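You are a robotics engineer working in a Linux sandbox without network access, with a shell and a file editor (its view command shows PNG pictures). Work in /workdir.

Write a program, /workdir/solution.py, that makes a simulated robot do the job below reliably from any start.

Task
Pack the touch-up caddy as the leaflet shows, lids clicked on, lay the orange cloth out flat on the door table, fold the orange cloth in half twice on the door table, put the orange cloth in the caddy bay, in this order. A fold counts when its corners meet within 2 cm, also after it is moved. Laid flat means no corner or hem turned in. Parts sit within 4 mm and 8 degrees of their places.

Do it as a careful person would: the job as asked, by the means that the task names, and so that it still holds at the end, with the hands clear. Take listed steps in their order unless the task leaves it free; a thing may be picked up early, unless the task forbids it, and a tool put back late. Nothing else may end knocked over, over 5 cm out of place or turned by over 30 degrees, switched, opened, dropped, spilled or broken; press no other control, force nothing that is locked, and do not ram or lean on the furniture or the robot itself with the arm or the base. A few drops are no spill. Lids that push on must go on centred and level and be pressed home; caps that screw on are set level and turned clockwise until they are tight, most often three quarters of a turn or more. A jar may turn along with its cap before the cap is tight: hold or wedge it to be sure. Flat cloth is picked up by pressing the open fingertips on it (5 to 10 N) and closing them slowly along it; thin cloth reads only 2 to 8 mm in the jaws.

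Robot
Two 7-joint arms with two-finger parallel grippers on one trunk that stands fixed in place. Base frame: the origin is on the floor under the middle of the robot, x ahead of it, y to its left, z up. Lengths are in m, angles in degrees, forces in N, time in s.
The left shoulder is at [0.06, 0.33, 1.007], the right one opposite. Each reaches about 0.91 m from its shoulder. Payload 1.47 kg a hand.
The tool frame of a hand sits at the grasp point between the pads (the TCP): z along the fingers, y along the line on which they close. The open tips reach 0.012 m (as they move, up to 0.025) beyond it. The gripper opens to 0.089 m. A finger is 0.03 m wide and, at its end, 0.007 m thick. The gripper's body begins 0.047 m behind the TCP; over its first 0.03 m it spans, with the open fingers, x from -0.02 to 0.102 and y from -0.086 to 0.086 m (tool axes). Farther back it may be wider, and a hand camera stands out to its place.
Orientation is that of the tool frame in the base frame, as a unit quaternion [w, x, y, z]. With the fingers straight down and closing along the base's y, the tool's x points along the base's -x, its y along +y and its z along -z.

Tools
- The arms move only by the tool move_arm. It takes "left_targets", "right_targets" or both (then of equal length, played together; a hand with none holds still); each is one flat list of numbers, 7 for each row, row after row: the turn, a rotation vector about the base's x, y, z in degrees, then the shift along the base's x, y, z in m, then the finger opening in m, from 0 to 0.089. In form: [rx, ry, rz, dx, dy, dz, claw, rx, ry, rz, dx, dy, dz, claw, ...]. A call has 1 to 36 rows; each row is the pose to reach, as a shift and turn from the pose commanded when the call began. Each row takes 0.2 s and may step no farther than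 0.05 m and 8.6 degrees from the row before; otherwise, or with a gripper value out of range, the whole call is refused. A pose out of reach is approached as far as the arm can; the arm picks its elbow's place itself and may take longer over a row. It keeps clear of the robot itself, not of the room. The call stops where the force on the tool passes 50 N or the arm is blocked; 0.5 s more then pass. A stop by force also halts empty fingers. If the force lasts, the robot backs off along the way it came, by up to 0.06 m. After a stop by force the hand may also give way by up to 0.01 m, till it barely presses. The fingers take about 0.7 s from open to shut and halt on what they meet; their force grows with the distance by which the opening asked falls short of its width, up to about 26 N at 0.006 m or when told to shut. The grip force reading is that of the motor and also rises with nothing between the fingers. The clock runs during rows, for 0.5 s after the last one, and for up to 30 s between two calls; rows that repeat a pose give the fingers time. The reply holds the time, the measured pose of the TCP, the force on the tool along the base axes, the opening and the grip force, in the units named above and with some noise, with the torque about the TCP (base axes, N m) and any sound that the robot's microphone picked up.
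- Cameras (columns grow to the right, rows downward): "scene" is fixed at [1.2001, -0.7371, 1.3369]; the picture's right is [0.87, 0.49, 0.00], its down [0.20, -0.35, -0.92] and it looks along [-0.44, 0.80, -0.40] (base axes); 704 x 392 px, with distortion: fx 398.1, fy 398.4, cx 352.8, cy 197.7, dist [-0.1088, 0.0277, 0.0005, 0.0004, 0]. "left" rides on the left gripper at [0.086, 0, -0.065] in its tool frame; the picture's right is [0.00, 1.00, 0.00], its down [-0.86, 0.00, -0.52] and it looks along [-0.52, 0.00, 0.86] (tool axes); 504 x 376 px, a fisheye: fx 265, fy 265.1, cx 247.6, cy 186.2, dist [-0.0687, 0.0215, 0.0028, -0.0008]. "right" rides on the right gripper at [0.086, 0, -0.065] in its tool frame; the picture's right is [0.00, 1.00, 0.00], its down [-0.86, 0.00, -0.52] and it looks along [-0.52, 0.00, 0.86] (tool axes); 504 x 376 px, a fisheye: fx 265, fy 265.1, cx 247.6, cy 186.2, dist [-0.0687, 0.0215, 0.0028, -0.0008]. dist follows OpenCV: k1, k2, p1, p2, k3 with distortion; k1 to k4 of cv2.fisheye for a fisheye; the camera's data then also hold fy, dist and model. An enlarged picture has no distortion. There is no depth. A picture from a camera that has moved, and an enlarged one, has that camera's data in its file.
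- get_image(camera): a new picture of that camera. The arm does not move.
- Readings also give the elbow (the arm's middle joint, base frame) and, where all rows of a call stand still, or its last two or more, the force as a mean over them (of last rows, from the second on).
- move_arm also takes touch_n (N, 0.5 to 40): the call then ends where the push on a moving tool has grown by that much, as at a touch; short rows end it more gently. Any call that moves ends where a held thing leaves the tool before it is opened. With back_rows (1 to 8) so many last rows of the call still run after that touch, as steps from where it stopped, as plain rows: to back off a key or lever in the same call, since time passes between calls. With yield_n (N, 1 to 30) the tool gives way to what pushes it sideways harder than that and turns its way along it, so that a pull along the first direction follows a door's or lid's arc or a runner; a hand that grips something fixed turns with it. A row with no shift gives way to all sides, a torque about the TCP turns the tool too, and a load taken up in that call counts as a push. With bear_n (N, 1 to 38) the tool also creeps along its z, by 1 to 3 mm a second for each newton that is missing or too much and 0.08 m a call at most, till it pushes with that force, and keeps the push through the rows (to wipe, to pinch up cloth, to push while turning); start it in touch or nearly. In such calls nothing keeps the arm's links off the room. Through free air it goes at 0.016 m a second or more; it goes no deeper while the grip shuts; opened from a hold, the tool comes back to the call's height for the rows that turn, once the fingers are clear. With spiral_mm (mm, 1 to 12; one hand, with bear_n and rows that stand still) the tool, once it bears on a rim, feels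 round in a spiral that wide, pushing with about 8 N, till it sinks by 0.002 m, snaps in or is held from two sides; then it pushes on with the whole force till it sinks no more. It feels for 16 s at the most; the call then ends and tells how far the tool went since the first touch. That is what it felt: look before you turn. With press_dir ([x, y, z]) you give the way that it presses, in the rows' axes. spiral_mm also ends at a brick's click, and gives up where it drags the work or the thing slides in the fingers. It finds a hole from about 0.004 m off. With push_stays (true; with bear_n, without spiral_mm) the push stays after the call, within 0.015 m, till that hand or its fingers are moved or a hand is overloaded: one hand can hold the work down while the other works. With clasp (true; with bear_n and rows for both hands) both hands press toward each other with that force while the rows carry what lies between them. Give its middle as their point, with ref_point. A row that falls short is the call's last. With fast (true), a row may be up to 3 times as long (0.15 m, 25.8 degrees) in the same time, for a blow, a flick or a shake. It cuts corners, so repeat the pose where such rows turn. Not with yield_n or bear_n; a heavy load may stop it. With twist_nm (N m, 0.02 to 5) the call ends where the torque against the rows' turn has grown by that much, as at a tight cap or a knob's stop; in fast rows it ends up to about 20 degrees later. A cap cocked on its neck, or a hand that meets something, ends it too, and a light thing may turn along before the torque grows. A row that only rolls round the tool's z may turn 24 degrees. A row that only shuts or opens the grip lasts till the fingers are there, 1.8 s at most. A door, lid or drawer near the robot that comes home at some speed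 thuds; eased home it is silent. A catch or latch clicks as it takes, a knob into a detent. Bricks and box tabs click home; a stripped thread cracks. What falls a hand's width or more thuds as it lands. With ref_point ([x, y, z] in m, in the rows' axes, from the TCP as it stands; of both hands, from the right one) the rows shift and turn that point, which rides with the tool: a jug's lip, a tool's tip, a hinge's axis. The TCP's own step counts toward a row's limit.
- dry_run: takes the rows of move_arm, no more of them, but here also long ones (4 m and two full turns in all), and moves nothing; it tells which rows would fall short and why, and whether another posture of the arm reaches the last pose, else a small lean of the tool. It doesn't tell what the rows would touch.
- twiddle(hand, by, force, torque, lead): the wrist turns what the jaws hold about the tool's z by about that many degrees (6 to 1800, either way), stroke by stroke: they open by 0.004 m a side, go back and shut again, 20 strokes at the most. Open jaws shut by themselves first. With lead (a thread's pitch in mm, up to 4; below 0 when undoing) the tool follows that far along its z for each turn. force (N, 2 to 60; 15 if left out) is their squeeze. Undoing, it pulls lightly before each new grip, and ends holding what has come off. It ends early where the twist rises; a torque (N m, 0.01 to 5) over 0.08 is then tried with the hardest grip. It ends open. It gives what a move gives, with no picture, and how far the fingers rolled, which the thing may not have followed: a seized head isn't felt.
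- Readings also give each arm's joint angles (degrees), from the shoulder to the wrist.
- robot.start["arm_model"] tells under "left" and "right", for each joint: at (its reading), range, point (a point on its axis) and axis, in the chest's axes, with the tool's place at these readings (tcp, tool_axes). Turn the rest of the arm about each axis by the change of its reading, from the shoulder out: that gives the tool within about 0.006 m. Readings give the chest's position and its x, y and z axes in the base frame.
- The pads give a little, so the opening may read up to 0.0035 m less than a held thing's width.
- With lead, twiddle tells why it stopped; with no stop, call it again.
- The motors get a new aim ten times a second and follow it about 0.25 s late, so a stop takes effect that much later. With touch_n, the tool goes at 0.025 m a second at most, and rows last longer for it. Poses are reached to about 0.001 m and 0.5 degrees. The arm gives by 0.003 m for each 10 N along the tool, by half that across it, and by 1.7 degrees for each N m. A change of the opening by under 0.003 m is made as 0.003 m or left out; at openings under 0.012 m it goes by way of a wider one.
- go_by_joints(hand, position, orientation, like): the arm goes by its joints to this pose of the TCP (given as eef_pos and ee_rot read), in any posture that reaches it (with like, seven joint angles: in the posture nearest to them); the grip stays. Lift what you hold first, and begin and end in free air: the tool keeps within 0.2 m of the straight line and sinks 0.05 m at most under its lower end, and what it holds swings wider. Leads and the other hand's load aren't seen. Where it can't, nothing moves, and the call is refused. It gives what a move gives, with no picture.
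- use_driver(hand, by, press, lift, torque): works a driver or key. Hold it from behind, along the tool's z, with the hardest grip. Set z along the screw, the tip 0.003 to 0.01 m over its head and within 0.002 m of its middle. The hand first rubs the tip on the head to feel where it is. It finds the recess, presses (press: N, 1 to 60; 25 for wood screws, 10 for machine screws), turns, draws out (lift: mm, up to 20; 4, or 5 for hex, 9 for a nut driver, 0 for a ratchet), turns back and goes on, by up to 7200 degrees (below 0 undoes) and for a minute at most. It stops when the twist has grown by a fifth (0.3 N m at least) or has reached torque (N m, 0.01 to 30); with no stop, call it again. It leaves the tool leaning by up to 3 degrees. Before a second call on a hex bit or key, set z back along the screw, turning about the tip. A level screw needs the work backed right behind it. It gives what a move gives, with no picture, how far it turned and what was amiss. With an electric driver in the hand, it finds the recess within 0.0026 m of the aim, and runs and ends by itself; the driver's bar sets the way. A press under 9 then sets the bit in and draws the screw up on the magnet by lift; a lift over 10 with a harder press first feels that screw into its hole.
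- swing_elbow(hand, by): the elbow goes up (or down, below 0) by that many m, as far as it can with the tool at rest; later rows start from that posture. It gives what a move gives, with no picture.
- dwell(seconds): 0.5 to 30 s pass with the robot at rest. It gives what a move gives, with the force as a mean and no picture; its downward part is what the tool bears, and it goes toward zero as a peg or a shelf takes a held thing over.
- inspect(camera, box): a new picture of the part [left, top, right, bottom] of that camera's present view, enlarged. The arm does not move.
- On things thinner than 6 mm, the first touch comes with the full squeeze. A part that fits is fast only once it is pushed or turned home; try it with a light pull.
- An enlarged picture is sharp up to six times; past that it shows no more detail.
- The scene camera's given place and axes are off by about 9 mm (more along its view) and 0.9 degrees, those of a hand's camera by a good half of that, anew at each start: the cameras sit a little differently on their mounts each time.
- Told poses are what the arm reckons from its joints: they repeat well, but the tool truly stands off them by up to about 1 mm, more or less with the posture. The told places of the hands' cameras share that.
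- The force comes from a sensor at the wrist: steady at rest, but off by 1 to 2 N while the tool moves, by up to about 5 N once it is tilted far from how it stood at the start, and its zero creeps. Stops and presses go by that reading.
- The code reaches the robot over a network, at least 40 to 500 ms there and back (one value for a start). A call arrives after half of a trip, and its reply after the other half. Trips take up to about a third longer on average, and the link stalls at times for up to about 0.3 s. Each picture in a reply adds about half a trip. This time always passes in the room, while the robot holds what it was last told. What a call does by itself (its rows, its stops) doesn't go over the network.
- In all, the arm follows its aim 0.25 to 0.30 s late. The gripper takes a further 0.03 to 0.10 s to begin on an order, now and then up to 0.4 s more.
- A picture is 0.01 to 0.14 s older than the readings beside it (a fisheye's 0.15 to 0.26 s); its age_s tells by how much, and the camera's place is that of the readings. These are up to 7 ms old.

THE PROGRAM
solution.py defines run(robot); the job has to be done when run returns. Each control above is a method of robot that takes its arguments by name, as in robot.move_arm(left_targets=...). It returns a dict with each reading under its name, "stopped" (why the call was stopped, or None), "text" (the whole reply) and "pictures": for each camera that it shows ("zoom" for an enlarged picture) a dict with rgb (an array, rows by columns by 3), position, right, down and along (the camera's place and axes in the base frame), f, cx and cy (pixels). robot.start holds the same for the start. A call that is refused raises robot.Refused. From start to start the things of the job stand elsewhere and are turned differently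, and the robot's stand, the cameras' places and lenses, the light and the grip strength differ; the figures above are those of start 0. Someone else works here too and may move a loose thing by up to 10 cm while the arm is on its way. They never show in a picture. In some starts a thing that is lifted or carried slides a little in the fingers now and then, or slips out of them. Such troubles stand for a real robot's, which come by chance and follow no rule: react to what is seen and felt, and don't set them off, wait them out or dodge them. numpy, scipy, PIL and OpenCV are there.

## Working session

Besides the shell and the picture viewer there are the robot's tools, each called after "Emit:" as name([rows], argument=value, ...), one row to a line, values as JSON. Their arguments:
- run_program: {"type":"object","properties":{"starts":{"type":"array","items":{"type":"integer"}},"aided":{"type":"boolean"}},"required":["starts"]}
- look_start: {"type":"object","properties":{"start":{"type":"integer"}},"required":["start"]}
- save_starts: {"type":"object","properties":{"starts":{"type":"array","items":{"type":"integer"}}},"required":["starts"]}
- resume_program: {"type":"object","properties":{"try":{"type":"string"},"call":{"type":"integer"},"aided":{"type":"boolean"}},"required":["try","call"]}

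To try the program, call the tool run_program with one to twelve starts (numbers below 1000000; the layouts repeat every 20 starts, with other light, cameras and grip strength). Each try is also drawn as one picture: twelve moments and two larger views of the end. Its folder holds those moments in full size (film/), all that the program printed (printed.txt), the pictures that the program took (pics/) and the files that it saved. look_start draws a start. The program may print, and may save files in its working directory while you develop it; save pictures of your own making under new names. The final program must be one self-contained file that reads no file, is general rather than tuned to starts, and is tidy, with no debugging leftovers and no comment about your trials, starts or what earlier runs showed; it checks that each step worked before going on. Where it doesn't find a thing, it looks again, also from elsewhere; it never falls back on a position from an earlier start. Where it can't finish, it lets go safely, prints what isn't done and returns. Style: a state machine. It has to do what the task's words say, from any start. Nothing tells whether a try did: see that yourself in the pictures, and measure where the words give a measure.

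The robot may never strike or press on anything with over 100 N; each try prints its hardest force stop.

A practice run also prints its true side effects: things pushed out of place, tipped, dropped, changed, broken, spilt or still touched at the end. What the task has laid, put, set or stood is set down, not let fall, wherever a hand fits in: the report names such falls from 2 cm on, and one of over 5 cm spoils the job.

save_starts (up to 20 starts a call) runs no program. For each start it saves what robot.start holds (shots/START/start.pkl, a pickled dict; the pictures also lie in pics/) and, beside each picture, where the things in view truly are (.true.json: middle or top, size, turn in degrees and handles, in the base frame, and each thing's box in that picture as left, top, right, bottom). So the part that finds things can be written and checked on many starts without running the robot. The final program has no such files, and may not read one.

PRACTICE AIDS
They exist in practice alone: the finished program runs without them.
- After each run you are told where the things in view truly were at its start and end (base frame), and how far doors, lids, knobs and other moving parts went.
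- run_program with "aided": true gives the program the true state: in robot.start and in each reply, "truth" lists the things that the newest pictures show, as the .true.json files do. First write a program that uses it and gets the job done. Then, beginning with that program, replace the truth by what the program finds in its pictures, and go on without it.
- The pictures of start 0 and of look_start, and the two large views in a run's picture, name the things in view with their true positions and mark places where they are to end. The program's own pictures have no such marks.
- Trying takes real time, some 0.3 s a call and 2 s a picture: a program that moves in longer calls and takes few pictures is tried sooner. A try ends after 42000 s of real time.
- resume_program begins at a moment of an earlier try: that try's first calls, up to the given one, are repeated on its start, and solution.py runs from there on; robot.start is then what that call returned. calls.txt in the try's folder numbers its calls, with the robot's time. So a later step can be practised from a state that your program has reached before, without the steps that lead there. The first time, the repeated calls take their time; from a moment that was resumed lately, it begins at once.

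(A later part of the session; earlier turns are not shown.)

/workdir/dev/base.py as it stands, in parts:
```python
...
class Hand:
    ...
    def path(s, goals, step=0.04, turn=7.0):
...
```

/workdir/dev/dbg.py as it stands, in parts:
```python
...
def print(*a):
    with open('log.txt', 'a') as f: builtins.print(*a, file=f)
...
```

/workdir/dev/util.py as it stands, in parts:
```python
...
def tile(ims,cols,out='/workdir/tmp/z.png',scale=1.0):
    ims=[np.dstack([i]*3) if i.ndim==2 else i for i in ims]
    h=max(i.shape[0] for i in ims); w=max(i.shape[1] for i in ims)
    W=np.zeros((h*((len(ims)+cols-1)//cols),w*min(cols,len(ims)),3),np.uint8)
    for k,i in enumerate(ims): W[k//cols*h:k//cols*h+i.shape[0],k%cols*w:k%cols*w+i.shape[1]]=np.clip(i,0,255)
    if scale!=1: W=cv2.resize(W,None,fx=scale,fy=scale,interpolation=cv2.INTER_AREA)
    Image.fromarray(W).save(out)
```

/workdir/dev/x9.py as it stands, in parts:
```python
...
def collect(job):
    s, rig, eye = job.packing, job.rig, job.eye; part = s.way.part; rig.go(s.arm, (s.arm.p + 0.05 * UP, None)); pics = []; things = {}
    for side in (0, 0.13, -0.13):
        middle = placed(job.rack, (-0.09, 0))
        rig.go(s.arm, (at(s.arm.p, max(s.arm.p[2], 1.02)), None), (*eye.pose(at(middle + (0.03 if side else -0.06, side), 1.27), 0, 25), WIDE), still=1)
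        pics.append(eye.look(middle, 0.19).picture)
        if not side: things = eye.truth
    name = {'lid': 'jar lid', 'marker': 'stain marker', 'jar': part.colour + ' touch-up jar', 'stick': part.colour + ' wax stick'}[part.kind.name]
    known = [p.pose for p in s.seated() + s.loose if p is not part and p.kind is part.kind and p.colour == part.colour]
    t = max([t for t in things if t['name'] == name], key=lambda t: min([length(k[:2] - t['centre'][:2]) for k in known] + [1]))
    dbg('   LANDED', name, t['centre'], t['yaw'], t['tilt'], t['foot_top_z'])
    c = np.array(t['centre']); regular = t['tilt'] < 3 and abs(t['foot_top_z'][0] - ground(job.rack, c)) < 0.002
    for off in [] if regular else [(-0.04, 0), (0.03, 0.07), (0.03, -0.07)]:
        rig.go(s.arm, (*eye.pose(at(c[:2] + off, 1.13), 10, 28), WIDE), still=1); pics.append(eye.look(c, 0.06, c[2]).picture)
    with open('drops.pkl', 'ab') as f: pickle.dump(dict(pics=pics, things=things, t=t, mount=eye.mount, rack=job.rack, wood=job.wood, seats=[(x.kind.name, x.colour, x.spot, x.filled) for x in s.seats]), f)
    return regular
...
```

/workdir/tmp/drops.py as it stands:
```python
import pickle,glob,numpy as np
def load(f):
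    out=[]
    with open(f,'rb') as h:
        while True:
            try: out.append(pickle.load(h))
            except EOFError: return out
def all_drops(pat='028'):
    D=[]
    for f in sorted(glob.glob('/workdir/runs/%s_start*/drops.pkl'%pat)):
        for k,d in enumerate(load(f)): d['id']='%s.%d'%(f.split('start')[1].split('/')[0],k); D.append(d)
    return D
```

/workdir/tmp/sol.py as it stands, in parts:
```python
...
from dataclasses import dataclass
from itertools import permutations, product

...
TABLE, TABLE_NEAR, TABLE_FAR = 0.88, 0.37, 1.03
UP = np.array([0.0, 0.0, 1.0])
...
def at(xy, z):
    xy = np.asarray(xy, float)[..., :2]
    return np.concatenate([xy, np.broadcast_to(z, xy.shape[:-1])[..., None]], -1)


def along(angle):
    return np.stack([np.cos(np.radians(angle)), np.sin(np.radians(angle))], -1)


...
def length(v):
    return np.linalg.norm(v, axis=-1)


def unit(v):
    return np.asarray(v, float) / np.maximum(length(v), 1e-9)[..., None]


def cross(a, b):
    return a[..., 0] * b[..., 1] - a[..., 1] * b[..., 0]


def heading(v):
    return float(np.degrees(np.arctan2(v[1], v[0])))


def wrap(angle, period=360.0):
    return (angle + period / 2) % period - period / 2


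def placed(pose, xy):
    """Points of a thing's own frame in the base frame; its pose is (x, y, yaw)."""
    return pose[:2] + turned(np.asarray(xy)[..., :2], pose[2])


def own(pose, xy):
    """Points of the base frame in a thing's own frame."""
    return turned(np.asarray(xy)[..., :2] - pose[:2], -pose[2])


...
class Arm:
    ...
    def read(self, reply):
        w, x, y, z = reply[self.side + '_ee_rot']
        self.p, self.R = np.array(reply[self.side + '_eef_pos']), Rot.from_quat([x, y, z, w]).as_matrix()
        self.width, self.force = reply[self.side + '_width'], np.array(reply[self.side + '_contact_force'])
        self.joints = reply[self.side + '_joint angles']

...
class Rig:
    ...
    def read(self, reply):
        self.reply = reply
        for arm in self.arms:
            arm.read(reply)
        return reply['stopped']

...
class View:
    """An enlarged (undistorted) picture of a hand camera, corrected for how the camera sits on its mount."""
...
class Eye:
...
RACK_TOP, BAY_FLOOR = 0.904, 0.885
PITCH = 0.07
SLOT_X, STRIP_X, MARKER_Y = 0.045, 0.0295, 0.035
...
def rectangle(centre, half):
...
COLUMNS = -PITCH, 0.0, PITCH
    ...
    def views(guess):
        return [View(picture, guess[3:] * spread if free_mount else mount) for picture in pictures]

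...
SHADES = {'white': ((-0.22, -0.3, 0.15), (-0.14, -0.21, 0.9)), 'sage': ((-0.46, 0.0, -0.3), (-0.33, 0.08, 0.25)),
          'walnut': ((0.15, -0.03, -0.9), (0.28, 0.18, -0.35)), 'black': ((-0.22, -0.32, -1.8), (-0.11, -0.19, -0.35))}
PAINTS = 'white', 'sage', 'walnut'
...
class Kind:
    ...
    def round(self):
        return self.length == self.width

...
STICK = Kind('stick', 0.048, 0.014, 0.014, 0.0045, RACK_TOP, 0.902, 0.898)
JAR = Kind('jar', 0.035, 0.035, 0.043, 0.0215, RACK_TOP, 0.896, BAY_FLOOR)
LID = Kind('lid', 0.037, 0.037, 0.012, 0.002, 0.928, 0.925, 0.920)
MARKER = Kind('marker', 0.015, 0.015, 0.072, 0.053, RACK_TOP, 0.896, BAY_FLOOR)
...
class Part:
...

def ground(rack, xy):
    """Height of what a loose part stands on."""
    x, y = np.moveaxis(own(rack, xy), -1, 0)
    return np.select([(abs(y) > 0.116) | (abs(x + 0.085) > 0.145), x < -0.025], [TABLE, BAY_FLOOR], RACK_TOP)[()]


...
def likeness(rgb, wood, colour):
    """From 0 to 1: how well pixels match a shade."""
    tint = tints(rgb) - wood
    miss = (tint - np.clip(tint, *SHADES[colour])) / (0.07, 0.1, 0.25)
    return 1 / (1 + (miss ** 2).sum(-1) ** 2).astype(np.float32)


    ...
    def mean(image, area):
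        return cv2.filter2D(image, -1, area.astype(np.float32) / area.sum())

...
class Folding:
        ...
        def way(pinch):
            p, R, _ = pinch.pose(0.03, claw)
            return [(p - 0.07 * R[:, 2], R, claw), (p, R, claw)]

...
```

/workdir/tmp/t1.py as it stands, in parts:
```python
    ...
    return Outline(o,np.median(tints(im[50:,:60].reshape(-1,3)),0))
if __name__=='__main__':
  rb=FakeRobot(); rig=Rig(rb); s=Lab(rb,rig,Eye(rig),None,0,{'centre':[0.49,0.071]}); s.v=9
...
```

View /workdir/tmp/z.png

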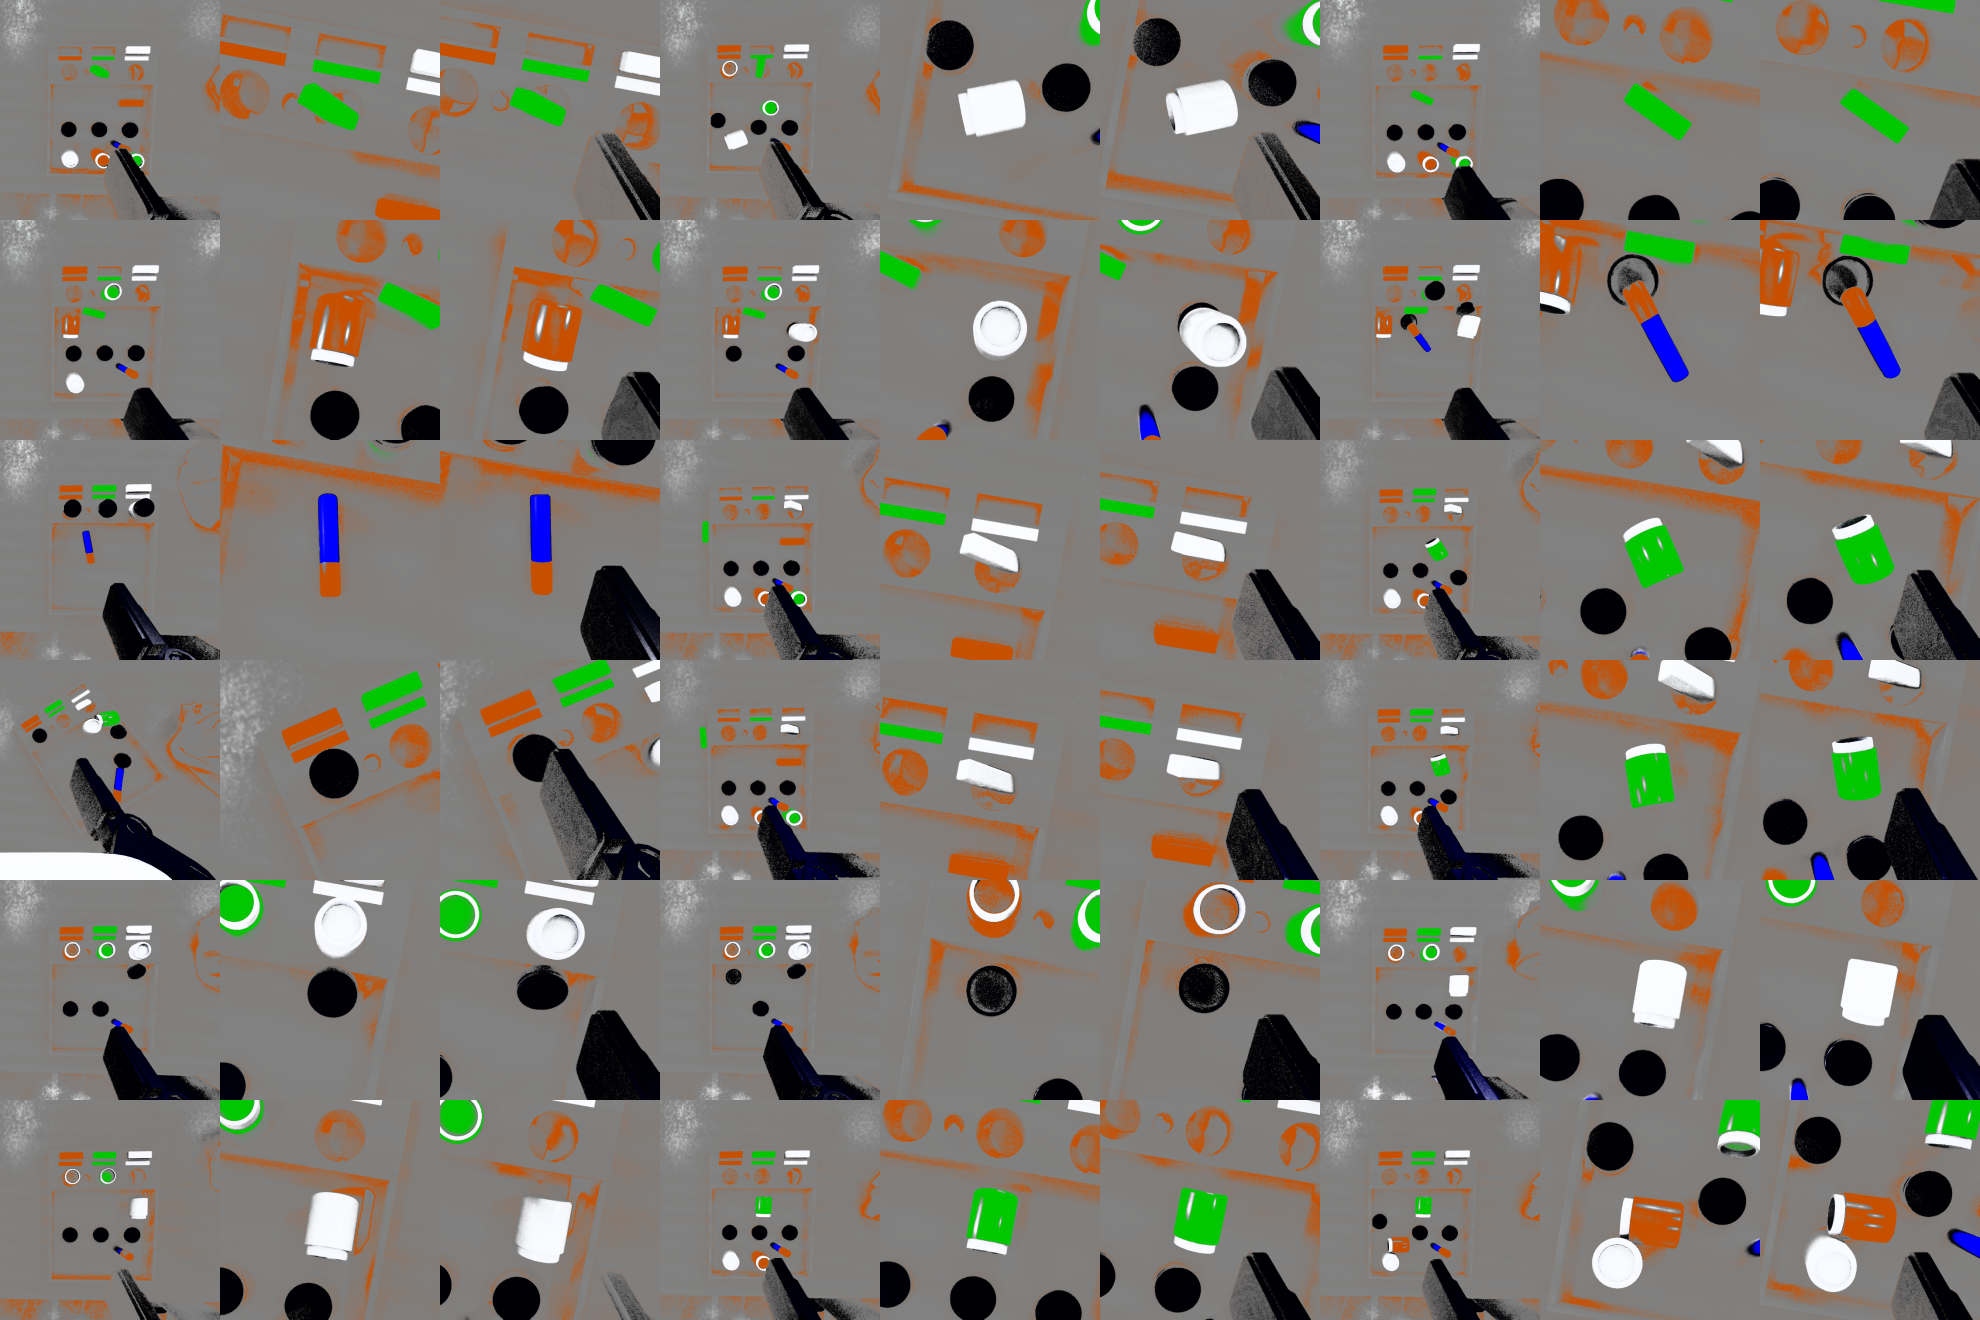

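```bash
cd /workdir; python - <<'E'
import pickle
s=pickle.load(open('shots/0/start.pkl','rb')); print([j['range'] for j in s['arm_model']['left']['joints']] if 'joints' in s['arm_model']['left'] else s['arm_model']['left'])
E
cat > src/c2_strays.py <<'E'


# ---------------------------------------------------------------- parts in any pose

# Outlines as rows of (radius, height, shade from there on), round the axis that points to the part's top or along a stick.
PROFILES = {STICK: [(0, 0, 0), (0.008, 0, 0), (0.008, 0.048, 0), (0, 0.048, 0)],
            JAR: [(0, 0, 0), (0.0175, 0, 0), (0.0175, 0.036, 0), (0.0155, 0.036, 'white'), (0.0155, 0.043, 'white'), (0.0125, 0.043, 0), (0, 0.043, 0)],
            LID: [(0, 0, 0), (0.0185, 0, 0), (0.0185, 0.012, 0), (0, 0.012, 0)],
            MARKER: [(0, 0, 'blue'), (0.007, 0, 'blue'), (0.007, 0.048, 0), (0.0075, 0.048, 0), (0.0075, 0.072, 0), (0, 0.072, 0)]}


def surface(kind, count):
    """Evenly strewn points of a part's surface about its middle, their normals, their shades (0: its own colour) and the area of each."""
    corners = np.array([row[:2] for row in PROFILES[kind]]) - (0, PROFILES[kind][-1][1] / 2)
    fine = np.linspace(0, len(corners) - 1, 600, endpoint=False)
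    radius, height = (np.interp(fine, range(len(corners)), axis) for axis in corners.T)
    steps = np.diff(corners, axis=0)[fine.astype(int)]
    area = np.cumsum(2 * np.pi * radius * length(steps) * fine[1])
    picks = np.searchsorted(area, (np.arange(count) + 0.5) / count * area[-1])
    outward, slope = along(137.5 * np.arange(count)), unit(steps[picks])
    shades = np.array([PROFILES[kind][int(i)][2] for i in fine[picks]], object)
    return at(radius[picks, None] * outward, height[picks]), at(slope[:, 1:] * outward, -slope[:, 0]), shades, area[-1] / count


def frames(axes):
    """Matrices whose rows are two directions across each axis, and the axis."""
    across = unit(np.cross(axes, (0.3, 0.5, -0.8)))
    return np.stack([across, np.cross(axes, across), axes], -2)


@dataclass(eq=False)
class Stray:
    """A part that may lie or lean in any way."""

    kind: Kind
    colour: str
    middle: np.ndarray
    axis: np.ndarray
    score: float

    def cloud(self):
        return self.middle + surface(self.kind, 400)[0] @ frames(self.axis)

    def as_part(self):
        return Part(self.kind, self.colour, at(self.middle, 0 if self.kind.round else wrap(heading(self.axis) - 90, 180)), self.middle[2] - self.kind.height / 2)


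class Sighting:
    """Several views of a patch, with how much each pixel speaks for each shade."""

    def __init__(self, views, wood, rack, known):
        self.views, self.rack, self.maps = views, rack, []
        self.chance = np.random.default_rng(0)
        for view in views:
            rgb = view.picture['rgb'].astype(np.float32)
            right, down = np.moveaxis((np.dstack(np.indices(rgb.shape[:2])[::-1]) - view.middle) / view.picture['f'], -1, 0)
            fingers = (down > 0.22) & (abs(right) > 0.2)
            self.maps.append({shade: np.pad(cv2.GaussianBlur(likeness(rgb, wood, shade) - 0.5, (0, 0), 1.5) * ~fingers, 1)[1:, 1:] for shade in SHADES})
        for y in COLUMNS:
            self.strike(at(placed(rack, rectangle([STRIP_X, y], [0.006, 0.027]) * (1, 1, 0, 0)), RACK_TOP))
        for part in known:
            self.strike(part.cloud())

    def strike(self, cloud):
        """Makes the pixels of a known thing speak for nothing else."""
        for view, maps in zip(self.views, self.maps):
            hull = cv2.convexHull(view.pixels(cloud).round().astype(np.int32))
            for image in maps.values():
                cv2.fillPoly(image, [hull], -0.1)

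    @staticmethod
    def values(image, pixels):
        return image[np.clip(pixels[..., 1] + 0.5, -1, image.shape[0] - 1).astype(int), np.clip(pixels[..., 0] + 0.5, -1, image.shape[1] - 1).astype(int)]

    def scores(self, kind, colour, poses, count):
        """For poses (middle, axis), the area in square millimetres by which the pictures speak for such a part. Upright faces mirror the wood and count for little."""
        points, normals, shades, area = surface(kind, count)
        turns = frames(unit(poses[:, 3:]))
        points, normals = poses[:, None, :3] + points @ turns, normals @ turns
        sunk = ground(self.rack, points) - points[..., 2] > 0.002
        weights = np.clip(0.3 + 2 * normals[..., 2], 0.1, 1) * np.where(sunk, 0.3, 1)
        total = -1.0 * (ground(self.rack, points, True) - points[..., 2] > 0.002).sum(1)
        for view, maps in zip(self.views, self.maps):
            facing, pixels = weights * np.maximum((normals * unit(view.position - points)).sum(-1), 0), view.pixels(points)
            for shade in set(shades):
                total += (facing[:, shades == shade] * self.values(maps[shade or colour], pixels[:, shades == shade])).sum(1) * 2 / len(self.views)
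        return total * area * 1e6

    def settled(self, kind, poses):
        """The poses made upright, or level for a stick, and put on the ground."""
        axes = np.tile(UP, (len(poses), 1)) if kind.round else unit(poses[:, 3:] * (1, 1, 0))
        return np.hstack([at(poses, ground(self.rack, poses) + kind.height / 2), axes])

    def refine(self, kind, colour, pose, shake, count, settled=False):
        """The best pose near this one, by ever smaller random steps."""
        for step in shake * 0.72 ** np.arange(int(np.log(shake / 0.0003) / 0.33)):
            poses = pose + self.chance.normal(size=(70, 6)) * step * np.repeat([1, 2 / max(kind.length, kind.height)], 3)
            poses = self.settled(kind, poses) if settled else np.hstack([poses[:, :3], unit(poses[:, 3:])])
            scores = self.scores(kind, colour, poses, count)
            pose = poses[scores.argsort()[-5:]].mean(0)
        return Stray(kind, colour, pose[:3], unit(pose[3:]), self.scores(kind, colour, pose[None], 1000)[0])

    def candidates(self, kind, colour, centre, half):
        """Spots that show the part's shades in all the views."""
        grid = np.array(list(product(*(np.arange(c - half, c + half, 0.005) for c in centre[:2]), np.arange(TABLE + 0.01, 0.96, 0.01))))
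        shades = {row[2] or colour for row in PROFILES[kind]}
        votes = sum(self.values(cv2.GaussianBlur(np.max([maps[shade] for shade in shades], 0), (0, 0), kind.width / 4 * view.picture['f'] / (view.position[2] - TABLE)), view.pixels(grid))
                    for view, maps in zip(self.views, self.maps))
        while votes.max() > -0.1 * len(self.views):
            best = grid[votes.argmax()]
            votes[length(grid[:, :2] - best[:2]) < 0.022] = -np.inf
            yield best

    def find(self, kind, colour, centre, half, count=200):
        """The best pose of such a part in the patch, and the best one in which it stands as it should; None if nothing looks like it."""
        spots = list(islice(self.candidates(kind, colour, centre, half), 8))
        if not spots:
            return None
        axes = unit(self.chance.normal(size=(300 * len(spots), 3)) * (1, 1, 0.5))
        middles = np.repeat(spots, 300, 0) - kind.width / 3 * UP + self.chance.normal(size=axes.shape) * (0.003, 0.003, 0.005)
        poses = np.hstack([middles + axes * self.chance.normal(size=(len(axes), 1)) * PROFILES[kind][-1][1] / 6, axes])
        poses = np.vstack([poses, self.settled(kind, poses[::3])])
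        scores = self.scores(kind, colour, poses, 80)
        proper = self.refine(kind, colour, poses[len(axes) + scores[len(axes):].argmax()], 0.003, count, True)
        free = max((self.refine(kind, colour, poses[i], 0.005, count) for i in scores.argsort()[-3:]), key=lambda stray: stray.score)
        flipped = self.refine(kind, colour, np.r_[free.middle, -free.axis], 0.002, count)
        return max(free, flipped, key=lambda stray: stray.score), proper
E
python - <<'E'
s=open('/workdir/src/c_parts.py').read()
s=s.replace("""'black': ((-0.22, -0.32, -1.8), (-0.11, -0.19, -0.35))}""","""'black': ((-0.22, -0.32, -1.8), (-0.11, -0.19, -0.35)),
          'blue': ((-0.8, -0.9, -1.0), (-0.2, -0.42, 0.2))}""")
s=s.replace('''def ground(rack, xy):
    """Height of what a loose part stands on."""
    x, y = np.moveaxis(own(rack, xy), -1, 0)
    return np.select([(abs(y) > 0.116) | (abs(x + 0.085) > 0.145), x < -0.025], [TABLE, BAY_FLOOR], RACK_TOP)[()]
''','''def ground(rack, xy, in_seats=False):
    """Height of what a loose part stands on; on request, of the floors of the rack's holes and slots as well."""
    x, y = np.moveaxis(own(rack, xy), -1, 0)
    holes = in_seats and (np.hypot(x, wrap(y, PITCH)) < 0.019) | (np.hypot(x, y - MARKER_Y) < 0.009)
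    slots = in_seats and (abs(x - SLOT_X) < 0.009) & (abs(wrap(y, PITCH)) < 0.026)
    return np.select([(abs(y) > 0.116) | (abs(x + 0.085) > 0.145), (x < -0.025) | holes, slots], [TABLE, BAY_FLOOR, STICK.home], RACK_TOP)[()]
''')
open('/workdir/src/c_parts.py','w').write(s)
s=open('/workdir/src/a_motion.py').read()
s=s.replace("from itertools import permutations, product","from itertools import islice, permutations, product")
open('/workdir/src/a_motion.py','w').write(s)
E
git mv 2>/dev/null; mv src/c2_strays.py src/c_strays.py; ./mk.sh; ls src; cp solution.py tmp/sol.py
cat > tmp/f1.py <<'E'
import sys,time; sys.path.insert(0,'/workdir/tmp')
from drops import *
from sol import *
from multiprocessing import Pool
K={'stick':STICK,'jar':JAR,'lid':LID,'marker':MARKER}
def tname(kind,colour): return {'lid': 'jar lid', 'marker': 'stain marker', 'jar': colour + ' touch-up jar', 'stick': colour + ' wax stick'}[kind.name]
WANT=[(MARKER,'walnut')]+[(JAR,c) for c in PAINTS[::-1]]+[(LID,'black')]*3+[(STICK,c) for c in PAINTS]
def one(d):
    t0=time.time(); rack=d['rack']; out=[]
    known=[Part(K[k],c,np.array([*placed(rack,s),rack[2]]),K[k].home) for k,c,s,f in d['seats'] if f]
    want=list(WANT)
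    for p in known: want.remove((p.kind,p.colour))
    S=Sighting([View(p,d['mount']) for p in d['pics'][:3]],d['wood'],rack,known); res=[]
    for kind,c in want:
        r=S.find(kind,c,placed(rack,(-.09,0)),.19)
        if r is None: out.append('%s %s %s NONE'%(d['id'],kind.name,c)); continue
        free,proper=r; b=proper if proper.score>.88*free.score else free; S.strike(b.cloud()); res.append(b)
        T=[t for t in d['things'] if t['name']==tname(kind,c)]; t=min(T,key=lambda t:length(t['centre']-b.middle))
        reg=(t['tilt']<3 or (kind is STICK and abs(t['tilt']-90)<3)) and abs(t['foot_top_z'][0]-ground(rack,np.array(t['centre'])))<.002
        err=(b.middle-t['centre'])*1e3
        out.append('%s %s %s %s free %d proper %d  true %s tilt %d err %s axis %s'%('BAD' if length(err)>5 or reg!=(b is proper) else 'ok ' if reg else 'str',d['id'],kind.name,c,free.score,proper.score,reg,t['tilt'],err.round(),b.axis.round(2)))
    return out,time.time()-t0,res
if __name__=='__main__':
    D=all_drops(); R=Pool(8).map(one,D); L=sum([r[0] for r in R],[]); print(len(L),np.mean([r[1] for r in R]))
    open('/workdir/tmp/f1.txt','w').write('\n'.join(L)); print('\n'.join(l for l in L if not l.startswith('ok')))
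E
nproc; OMP_NUM_THREADS=1 python tmp/f1.py
```

```text
{'at': [-68.0, -12.37, -3.08, 98.15, -0.67, 94.18, 108.99], 'range': [[-175.0, 175.0], [-116.0, 118.0], [-175.0, 175.0], [-3.0, 181.0], [-175.0, 175.0], [-95.0, 178.0], [-175.0, 175.0]], 'point': [[0.06, 0.33, 0.0], [0.06, 0.33, 0.0], [0.0365, 0.2718, 0.2862], [0.053, 0.3203, 0.2974], [0.1612, 0.6383, 0.3998], [0.1612, 0.6383, 0.3998], [0.1859, 0.7102, 0.3029]], 'axis': [[0.0, 0.0, -1.0], [-0.9272, 0.3746, 0.0], [0.0803, 0.1987, -0.9768], [-0.9455, 0.3254, -0.0115], [-0.3237, -0.9433, -0.0733], [-0.9459, 0.3246, 0.0001], [0.0, -0.0004, 1.0]], 'slides': [False, False, False, False, False, False, False], 'tcp': [0.1859, 0.7103, 0.1531], 'tool_axes': [[-1.0, -0.0008, 0.0], [-0.0008, 1.0, 0.0004], [0.0, 0.0004, -1.0]]}
a_motion.py
b_vis.py
c_parts.py
c_strays.py
d_stand.py
e_cloth.py
f_pack.py
g_fold.py
h_job.py
z_dbg.py
2
374 14.040871178662336
BAD 41.0 marker walnut free 69 proper 30  true True tilt 0 err [-153.    4.   -4.] axis [ 0.93 -0.09  0.35]
BAD 41.0 jar walnut free 101 proper 62  true True tilt 0 err [-112.  -11.    6.] axis [-0.93 -0.01  0.36]
BAD 41.0 jar sage free 123 proper 81  true True tilt 0 err [-1.  1.  1.] axis [ 0.1  -0.    0.99]
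BAD 41.1 marker walnut free 57 proper 29  true True tilt 0 err [-140.   -5.   43.] axis [ 0.86  0.38 -0.35]
BAD 41.1 jar sage free 115 proper 73  true True tilt 0 err [-3. -0.  1.] axis [0.15 0.02 0.99]
str 41.1 stick sage free 516 proper 438  true False tilt 33 err [ 1. -0.  1.] axis [-0.2  -0.84 -0.5 ]
BAD 41.2 marker walnut free 74 proper 25  true True tilt 0 err [-153.    3.   15.] axis [ 0.97 -0.05 -0.22]
BAD 41.2 jar walnut free 117 proper 38  true True tilt 0 err [-107.   36.   33.] axis [-0.95 -0.03  0.32]
str 41.2 stick sage free 401 proper 319  true False tilt 33 err [1. 0. 2.] axis [ 0.86 -0.07  0.5 ]
BAD 41.3 marker walnut free 56 proper 15  true True tilt 0 err [-148.   37.   26.] axis [ 0.63 -0.75 -0.2 ]
str 41.3 jar white free 1098 proper 831  true False tilt 90 err [ 0. -1.  2.] axis [-0.35  0.87 -0.35]
str 41.3 stick sage free 386 proper 324  true False tilt 33 err [2. 0. 3.] axis [0.89 0.01 0.46]
BAD 42.0 jar sage free 137 proper 105  true True tilt 0 err [-3. -0.  1.] axis [0.07 0.04 1.  ]
BAD 42.1 jar sage free 136 proper 108  true True tilt 0 err [-4.  0.  1.] axis [0.1  0.03 0.99]
str 42.3 jar walnut free 597 proper 28  true False tilt 90 err [ 1.  2. -0.] axis [-0.99  0.01 -0.14]
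str 42.4 jar walnut free 607 proper 24  true False tilt 90 err [ 1.  1. -1.] axis [-0.99  0.02 -0.14]
BAD 42.4 jar white free 835 proper 797  true False tilt 0 err [ -2.   1. -12.] axis [0. 0. 1.]
BAD 42.4 lid black free 0 proper -88  true True tilt 0 err [-166. -131.   57.] axis [ 0.46  0.79 -0.4 ]
str 42.5 jar walnut free 593 proper -31  true False tilt 90 err [ 1. -0. -1.] axis [-1.    0.03 -0.06]
BAD 42.5 jar white free 841 proper 806  true False tilt 0 err [ -1.   2. -12.] axis [0. 0. 1.]
BAD 42.5 lid black free 533 proper 529  true False tilt 180 err [-0.  1.  0.] axis [0. 0. 1.]
BAD 42.5 lid black free 0 proper -81  true True tilt 0 err [-170. -132.   62.] axis [-0.63 -0.66  0.4 ]
str 42.6 marker walnut free 673 proper -7  true False tilt 77 err [-0.  0. -2.] axis [0.76 0.62 0.2 ]
str 42.6 jar walnut free 522 proper -60  true False tilt 90 err [ 0. -1. -1.] axis [-1.    0.07 -0.04]
str 42.6 jar white free 1222 proper 732  true False tilt 90 err [-0.  0. -0.] axis [-0.97  0.22 -0.09]
str 42.6 lid black free 215 proper 75  true False tilt 63 err [-1.  0. -1.] axis [-0.97 -0.    0.24]
BAD 42.6 lid black free 84 proper 76  true False tilt 180 err [-1.  1.  0.] axis [0. 0. 1.]
BAD 43.0 marker walnut free 72 proper 54  true True tilt 0 err [-0. -0.  6.] axis [0.01 0.06 1.  ]
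BAD 43.1 jar walnut free 0 proper -112  true True tilt 0 err [-234.  -14.   52.] axis [ 0.91  0.3  -0.29]
BAD 43.6 marker walnut free 0 proper -19  true False tilt 89 err [-232.   10.   36.] axis [ 0.69 -0.09  0.72]
BAD 44.0 jar walnut free 164 proper 51  true True tilt 0 err [-114.  -21.    8.] axis [-0.73  0.4  -0.55]
BAD 44.0 jar sage free 157 proper 129  true True tilt 0 err [-2. -0.  1.] axis [0.12 0.01 0.99]
BAD 44.0 stick white free 320 proper 279  true False tilt 33 err [0. 3. 7.] axis [-0.08 -0.73 -0.68]
BAD 44.1 jar walnut free 160 proper 57  true True tilt 0 err [-108.  -25.   22.] axis [-0.93 -0.08  0.36]
BAD 44.1 jar sage free 147 proper 119  true True tilt 0 err [-2.  1.  1.] axis [ 0.08 -0.    1.  ]
BAD 44.1 stick white free 350 proper 268  true False tilt 33 err [-0.  2.  6.] axis [-0.03 -0.76 -0.65]
BAD 44.2 jar sage free 534 proper 157  true False tilt 90 err [-2. -2.  4.] axis [ 0.07 -0.16 -0.99]
BAD 44.2 stick white free 333 proper 271  true False tilt 33 err [-1.  2.  6.] axis [-0.03 -0.76 -0.65]
BAD 44.3 marker walnut free 136 proper 26  true False tilt 89 err [-6.  9. 30.] axis [-0.28  0.29  0.92]
str 44.3 jar sage free 869 proper 177  true False tilt 90 err [ 1. -1. -0.] axis [ 0.21  0.98 -0.01]
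BAD 44.3 stick white free 352 proper 282  true False tilt 33 err [-1.  2.  6.] axis [ 0.12 -0.72 -0.68]
BAD 44.4 marker walnut free 0 proper 0  true False tilt 89 err [-128.  160.   27.] axis [-0.13  0.07  0.99]
str 44.4 jar sage free 732 proper 92  true False tilt 90 err [ 1.  0. -1.] axis [-0.19  0.98 -0.05]
BAD 44.4 lid black free -17 proper -160  true False tilt 0 err [-224.   -7.   18.] axis [-0.01  1.   -0.  ]
BAD 44.4 stick white free 378 proper 348  true False tilt 33 err [-50. -14. -12.] axis [ 0.61 -0.79  0.  ]
BAD 45.0 jar walnut free 15 proper 2  true True tilt 0 err [-3.  0.  2.] axis [ 0.07 -0.02  1.  ]
BAD 45.0 stick white free 398 proper 316  true False tilt 33 err [-0.  3.  5.] axis [ 0.  -0.8 -0.6]
BAD 45.1 jar walnut free 44 proper 34  true True tilt 0 err [-4. -0.  1.] axis [ 0.14 -0.02  0.99]
BAD 45.1 jar sage free 143 proper 126  true True tilt 0 err [-3. -0.  1.] axis [0.14 0.03 0.99]
BAD 45.1 stick white free 393 proper 314  true False tilt 33 err [0. 3. 5.] axis [ 0.04 -0.78 -0.62]
BAD 45.1 stick walnut free 464 proper 436  true True tilt 0 err [-1. -6. -0.] axis [-0.16 -0.99  0.  ]
str 45.2 jar sage free 936 proper 175  true False tilt 90 err [ 0.  0. -2.] axis [0.95 0.3  0.03]
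str 45.2 stick white free 391 proper 306  true False tilt 33 err [0. 2. 4.] axis [ 0.05 -0.79 -0.61]
str 45.3 marker walnut free 591 proper -38  true False tilt 89 err [-0.  0. -1.] axis [-0.13  0.99  0.  ]
BAD 45.3 jar sage free 198 proper -70  true False tilt 90 err [-2.  6. 17.] axis [ 0.01  1.   -0.05]
BAD 45.3 lid black free 304 proper 114  true True tilt 0 err [-0.  2. 11.] axis [ 0.71  0.04 -0.7 ]
BAD 45.3 stick white free 300 proper 297  true False tilt 33 err [-1.  3.  7.] axis [0.03 1.   0.  ]
str 45.4 marker walnut free 576 proper -24  true False tilt 89 err [ 0.  0. -1.] axis [-0.14  0.99  0.01]
str 45.4 jar sage free 686 proper 63  true False tilt 90 err [ 0. -0. -0.] axis [-0.13  0.99 -0.04]
BAD 45.4 stick white free 370 proper 353  true False tilt 33 err [-56.   7. -12.] axis [ 0.6 -0.8  0. ]
BAD 47.0 jar sage free 159 proper 130  true True tilt 0 err [-2.  1.  1.] axis [0.11 0.03 0.99]
BAD 47.1 jar sage free 142 proper 115  true True tilt 0 err [-3.  2.  1.] axis [ 0.1  -0.01  0.99]
BAD 47.2 jar sage free 144 proper 120  true True tilt 0 err [-3.  1.  2.] axis [0.14 0.02 0.99]
BAD 47.4 lid black free 681 proper 656  true False tilt 34 err [-3. -0. -9.] axis [0. 0. 1.]
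BAD 47.5 lid black free 711 proper 665  true False tilt 34 err [-3. -1. -9.] axis [0. 0. 1.]
BAD 47.5 lid black free 479 proper 468  true False tilt 180 err [-0.  2.  0.] axis [0. 0. 1.]
BAD 47.6 marker walnut free 69 proper 59  true True tilt 0 err [-1.  1. -1.] axis [0.03 0.02 1.  ]
BAD 47.6 lid black free 458 proper 446  true False tilt 180 err [0. 2. 0.] axis [0. 0. 1.]
BAD 49.0 marker walnut free 120 proper 106  true True tilt 0 err [ 1.  0. -1.] axis [-0.06  0.    1.  ]
BAD 51.1 jar sage free 154 proper 128  true True tilt 0 err [-4. -1.  1.] axis [0.12 0.04 0.99]
str 51.2 jar white free 1283 proper 787  true False tilt 90 err [-1.  1. -1.] axis [-1.   -0.01 -0.05]
str 51.3 jar white free 1284 proper 783  true False tilt 90 err [-1.  1. -1.] axis [-0.99 -0.02 -0.13]
BAD 51.3 lid black free 617 proper 616  true False tilt 180 err [-2. -0.  0.] axis [0. 0. 1.]
BAD 53.0 marker walnut free 74 proper 26  true True tilt 0 err [-150.    8.   -7.] axis [ 0.75  0.6  -0.29]
BAD 53.0 jar walnut free 127 proper -7  true True tilt 0 err [-95.  45.  31.] axis [-0.17  0.93 -0.34]
BAD 53.0 jar sage free 61 proper 40  true True tilt 0 err [-3.  0.  2.] axis [ 0.16 -0.02  0.99]
BAD 53.1 marker walnut free 65 proper 37  true True tilt 0 err [-136.    7.   23.] axis [ 0.64  0.71 -0.3 ]
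BAD 53.1 jar walnut free 113 proper -14  true True tilt 0 err [-104.   37.   24.] axis [-0.91 -0.11  0.4 ]
BAD 53.1 jar sage free 95 proper 76  true True tilt 0 err [-2. -0.  1.] axis [ 0.09 -0.01  1.  ]
BAD 53.2 marker walnut free 71 proper 22  true True tilt 0 err [-148.  -11.   -5.] axis [ 0.75  0.6  -0.27]
BAD 53.2 jar walnut free 116 proper -12  true True tilt 0 err [-105.   36.   32.] axis [-0.78 -0.06  0.62]
BAD 53.2 jar sage free 89 proper 72  true True tilt 0 err [-2. -1.  1.] axis [ 0.09 -0.    1.  ]
BAD 53.3 marker walnut free 72 proper 20  true True tilt 0 err [-139.   11.   -3.] axis [0.67 0.52 0.52]
BAD 53.3 jar walnut free 117 proper -9  true True tilt 0 err [-208.  -21.   20.] axis [-0.35  0.42 -0.84]
BAD 53.4 marker walnut free 69 proper 23  true True tilt 0 err [-137.  -17.   18.] axis [ 0.54  0.78 -0.33]
str 53.4 jar white free 1035 proper 642  true False tilt 90 err [-0. -1. -2.] axis [-1.   -0.01 -0.01]
str 53.5 marker walnut free 594 proper 24  true False tilt 89 err [-0.  0.  1.] axis [-0.23  0.97 -0.04]
BAD 53.5 jar white free 550 proper 216  true False tilt 90 err [-2. -3. 16.] axis [-0.75  0.56 -0.36]
BAD 53.5 lid black free 612 proper 604  true False tilt 20 err [-0. -1. -6.] axis [0. 0. 1.]
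BAD 56.0 jar walnut free 109 proper 75  true True tilt 0 err [-101.  -27.   38.] axis [-0.9  -0.11  0.42]
BAD 56.1 jar walnut free 105 proper 75  true True tilt 0 err [-105.  -27.   25.] axis [-0.92 -0.08  0.39]
str 56.2 jar sage free 839 proper 109  true False tilt 90 err [ 1. -1. -2.] axis [-1.    0.01 -0.03]
BAD 56.3 jar walnut free 594 proper 209  true False tilt 90 err [-4. -4.  4.] axis [-0.98  0.06  0.17]
str 56.3 jar sage free 844 proper 112  true False tilt 90 err [ 1. -0. -2.] axis [-1.    0.   -0.05]
str 56.4 jar walnut free 809 proper 175  true False tilt 90 err [ 1. -0. -0.] axis [-0.35  0.94 -0.04]
str 56.4 jar sage free 853 proper 148  true False tilt 90 err [-0.  0. -1.] axis [-0.99 -0.17 -0.03]
BAD 57.1 jar sage free 168 proper 147  true True tilt 0 err [-3. -1.  2.] axis [0.12 0.03 0.99]
BAD 58.0 jar walnut free 53 proper -101  true True tilt 0 err [-1.  0.  2.] axis [ 0.05 -0.05  1.  ]
BAD 58.0 jar sage free 102 proper 85  true True tilt 0 err [-2.  0.  0.] axis [ 0.09 -0.03  1.  ]
```

```bash
cd /workdir
python - <<'E'
s=open('/workdir/src/c_parts.py').read()
s=s.replace('''    miss = (tint - np.clip(tint, *SHADES[colour])) / (0.07, 0.1, 0.25)
    return 1 / (1 + (miss ** 2).sum(-1) ** 2).astype(np.float32)''','''    miss = (((tint - np.clip(tint, *SHADES[colour])) / (0.07, 0.1, 0.25)) ** 2).sum(-1)
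    if colour == 'walnut':   # is redder than wood in the shade
        miss += (np.minimum(tint[..., 0] - 0.6 * tint[..., 1] - 0.11, 0) / 0.05) ** 2
    return 1 / (1 + miss ** 2).astype(np.float32)''')
open('/workdir/src/c_parts.py','w').write(s)
E
./mk.sh; cp solution.py tmp/sol.py
cat > tmp/f2.py <<'E'
import sys,time; sys.path.insert(0,'/workdir/tmp')
from drops import *
from sol import *
import sol
from multiprocessing import Pool
K={'stick':STICK,'jar':JAR,'lid':LID,'marker':MARKER}
def kc(t):
    n=t['name']; return (LID,'black') if n=='jar lid' else (MARKER,'walnut') if 'marker' in n else (JAR if 'jar' in n else STICK,n.split()[0])
def truth_known(d):
    out=[]
    for t in d['things']:
        if any(k in t['name'] for k in ('jar','stick','marker')) and t!=d['t'] and t['tilt']<3:
            k,c=kc(t); out.append(Part(k,c,np.array([*t['centre'][:2],t['yaw']-90]),t['centre'][2]-k.height/2))
    return out
def one(d):
    t0=time.time(); kind,c=kc(d['t']); ctr=np.array(d['t']['centre']); known=truth_known(d)
    S=Sighting([View(p,d['mount']) for p in d['pics'][3:]],d['wood'],d['rack'],known)
    r=S.find(kind,c,ctr+(.004,-.005,0),.025,400)
    if r is None: return d['id']+' NONE',None
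    b,proper=r; f=S.refine(kind,c,np.r_[b.middle,-b.axis],.002,400)
    ims=[]
    for v in S.views:
        im=v.picture['rgb'][...,::-1].copy(); cv2.polylines(im,[cv2.convexHull(v.pixels(b.cloud()).round().astype(np.int32))],True,(0,255,255),1); cv2.line(im,*[tuple(p) for p in v.pixels(b.middle+np.outer((0,.03),b.axis)).round().astype(int).tolist()],(0,0,255),2)
        u=v.pixels(ctr).astype(int); im=np.pad(im,((200,200),(200,200),(0,0)))[u[1]+50:u[1]+350,u[0]+50:u[0]+350]; ims.append(cv2.resize(im,(220,220),interpolation=cv2.INTER_AREA))
    return '%s %s %s score %d flipped %d proper %d tilt %d err %s elev %d  %.1fs'%(d['id'],kind.name,c,b.score,f.score,proper.score,d['t']['tilt'],((b.middle-ctr)*1e3).round(1),np.degrees(np.arcsin(b.axis[2])),time.time()-t0),np.hstack(ims)
if __name__=='__main__':
    D=[d for d in all_drops() if len(d['pics'])==6]; R=Pool(2).map(one,D); print('\n'.join(r[0] for r in R)); T=[r[1] if r[1] is not None else np.zeros((220,660,3),np.uint8) for r in R]
    cv2.imwrite('/workdir/tmp/z.png',np.vstack([np.hstack(T[i:i+3]) for i in range(0,18,3)]))
E
OMP_NUM_THREADS=1 python tmp/f2.py
```

```text
41.1 stick sage score 520 flipped 514 proper 414 tilt 33 err [ 0.9 -0.5  1.2] elev -31  1.1s
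41.3 jar white score 1221 flipped 1195 proper 776 tilt 90 err [-0.   0.1 -1.9] elev 0  1.1s
42.1 stick sage score 571 flipped 570 proper 570 tilt 90 err [-0.9 -0.3  0.3] elev -1  0.8s
42.3 jar walnut score 640 flipped 320 proper 9 tilt 90 err [-0.8  0.7 -1.5] elev 0  1.4s
42.4 jar white score 222 flipped 171 proper 108 tilt 0 err [-0.6  1.   0.4] elev 87  1.0s
42.6 marker walnut score 702 flipped -101 proper -5 tilt 77 err [-0.7 -0.  -0.7] elev 12  0.7s
43.6 marker walnut score 804 flipped -176 proper -54 tilt 89 err [ 0.4  0.9 -0.6] elev 0  0.7s
44.0 stick white score 372 flipped 368 proper 362 tilt 33 err [1.7 4.1 4.3] elev 10  1.0s
44.2 jar sage score 1005 flipped 764 proper 222 tilt 90 err [-0.2 -1.4 -0.4] elev -8  1.0s
44.4 lid black score -37 flipped -40 proper -197 tilt 0 err [ 7.6 -1.8  2.8] elev 0  0.8s
45.0 stick white score 458 flipped 454 proper 361 tilt 33 err [-0.6  2.   3.4] elev -36  0.7s
45.2 jar sage score 1060 flipped 722 proper 207 tilt 90 err [-0.5  0.5 -2.1] elev 0  1.0s
47.4 lid black score 721 flipped 718 proper 720 tilt 34 err [-2.9  0.8 -6.8] elev -86  1.0s
47.5 lid black score 642 flipped 639 proper 637 tilt 180 err [-0.7  1.7 -0.4] elev -88  1.1s
51.2 jar white score 1284 flipped 1252 proper 772 tilt 90 err [-2.   0.1 -1.4] elev 0  1.1s
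53.4 jar white score 991 flipped 965 proper 617 tilt 90 err [-0.1 -1.  -1.8] elev 0  1.0s
56.2 jar sage score 953 flipped 647 proper 192 tilt 90 err [-0.3 -0.4 -1.8] elev 0  1.0s
56.3 jar walnut score 810 flipped 468 proper 187 tilt 90 err [ 0.4 -0.  -0.7] elev -1  1.1s
```

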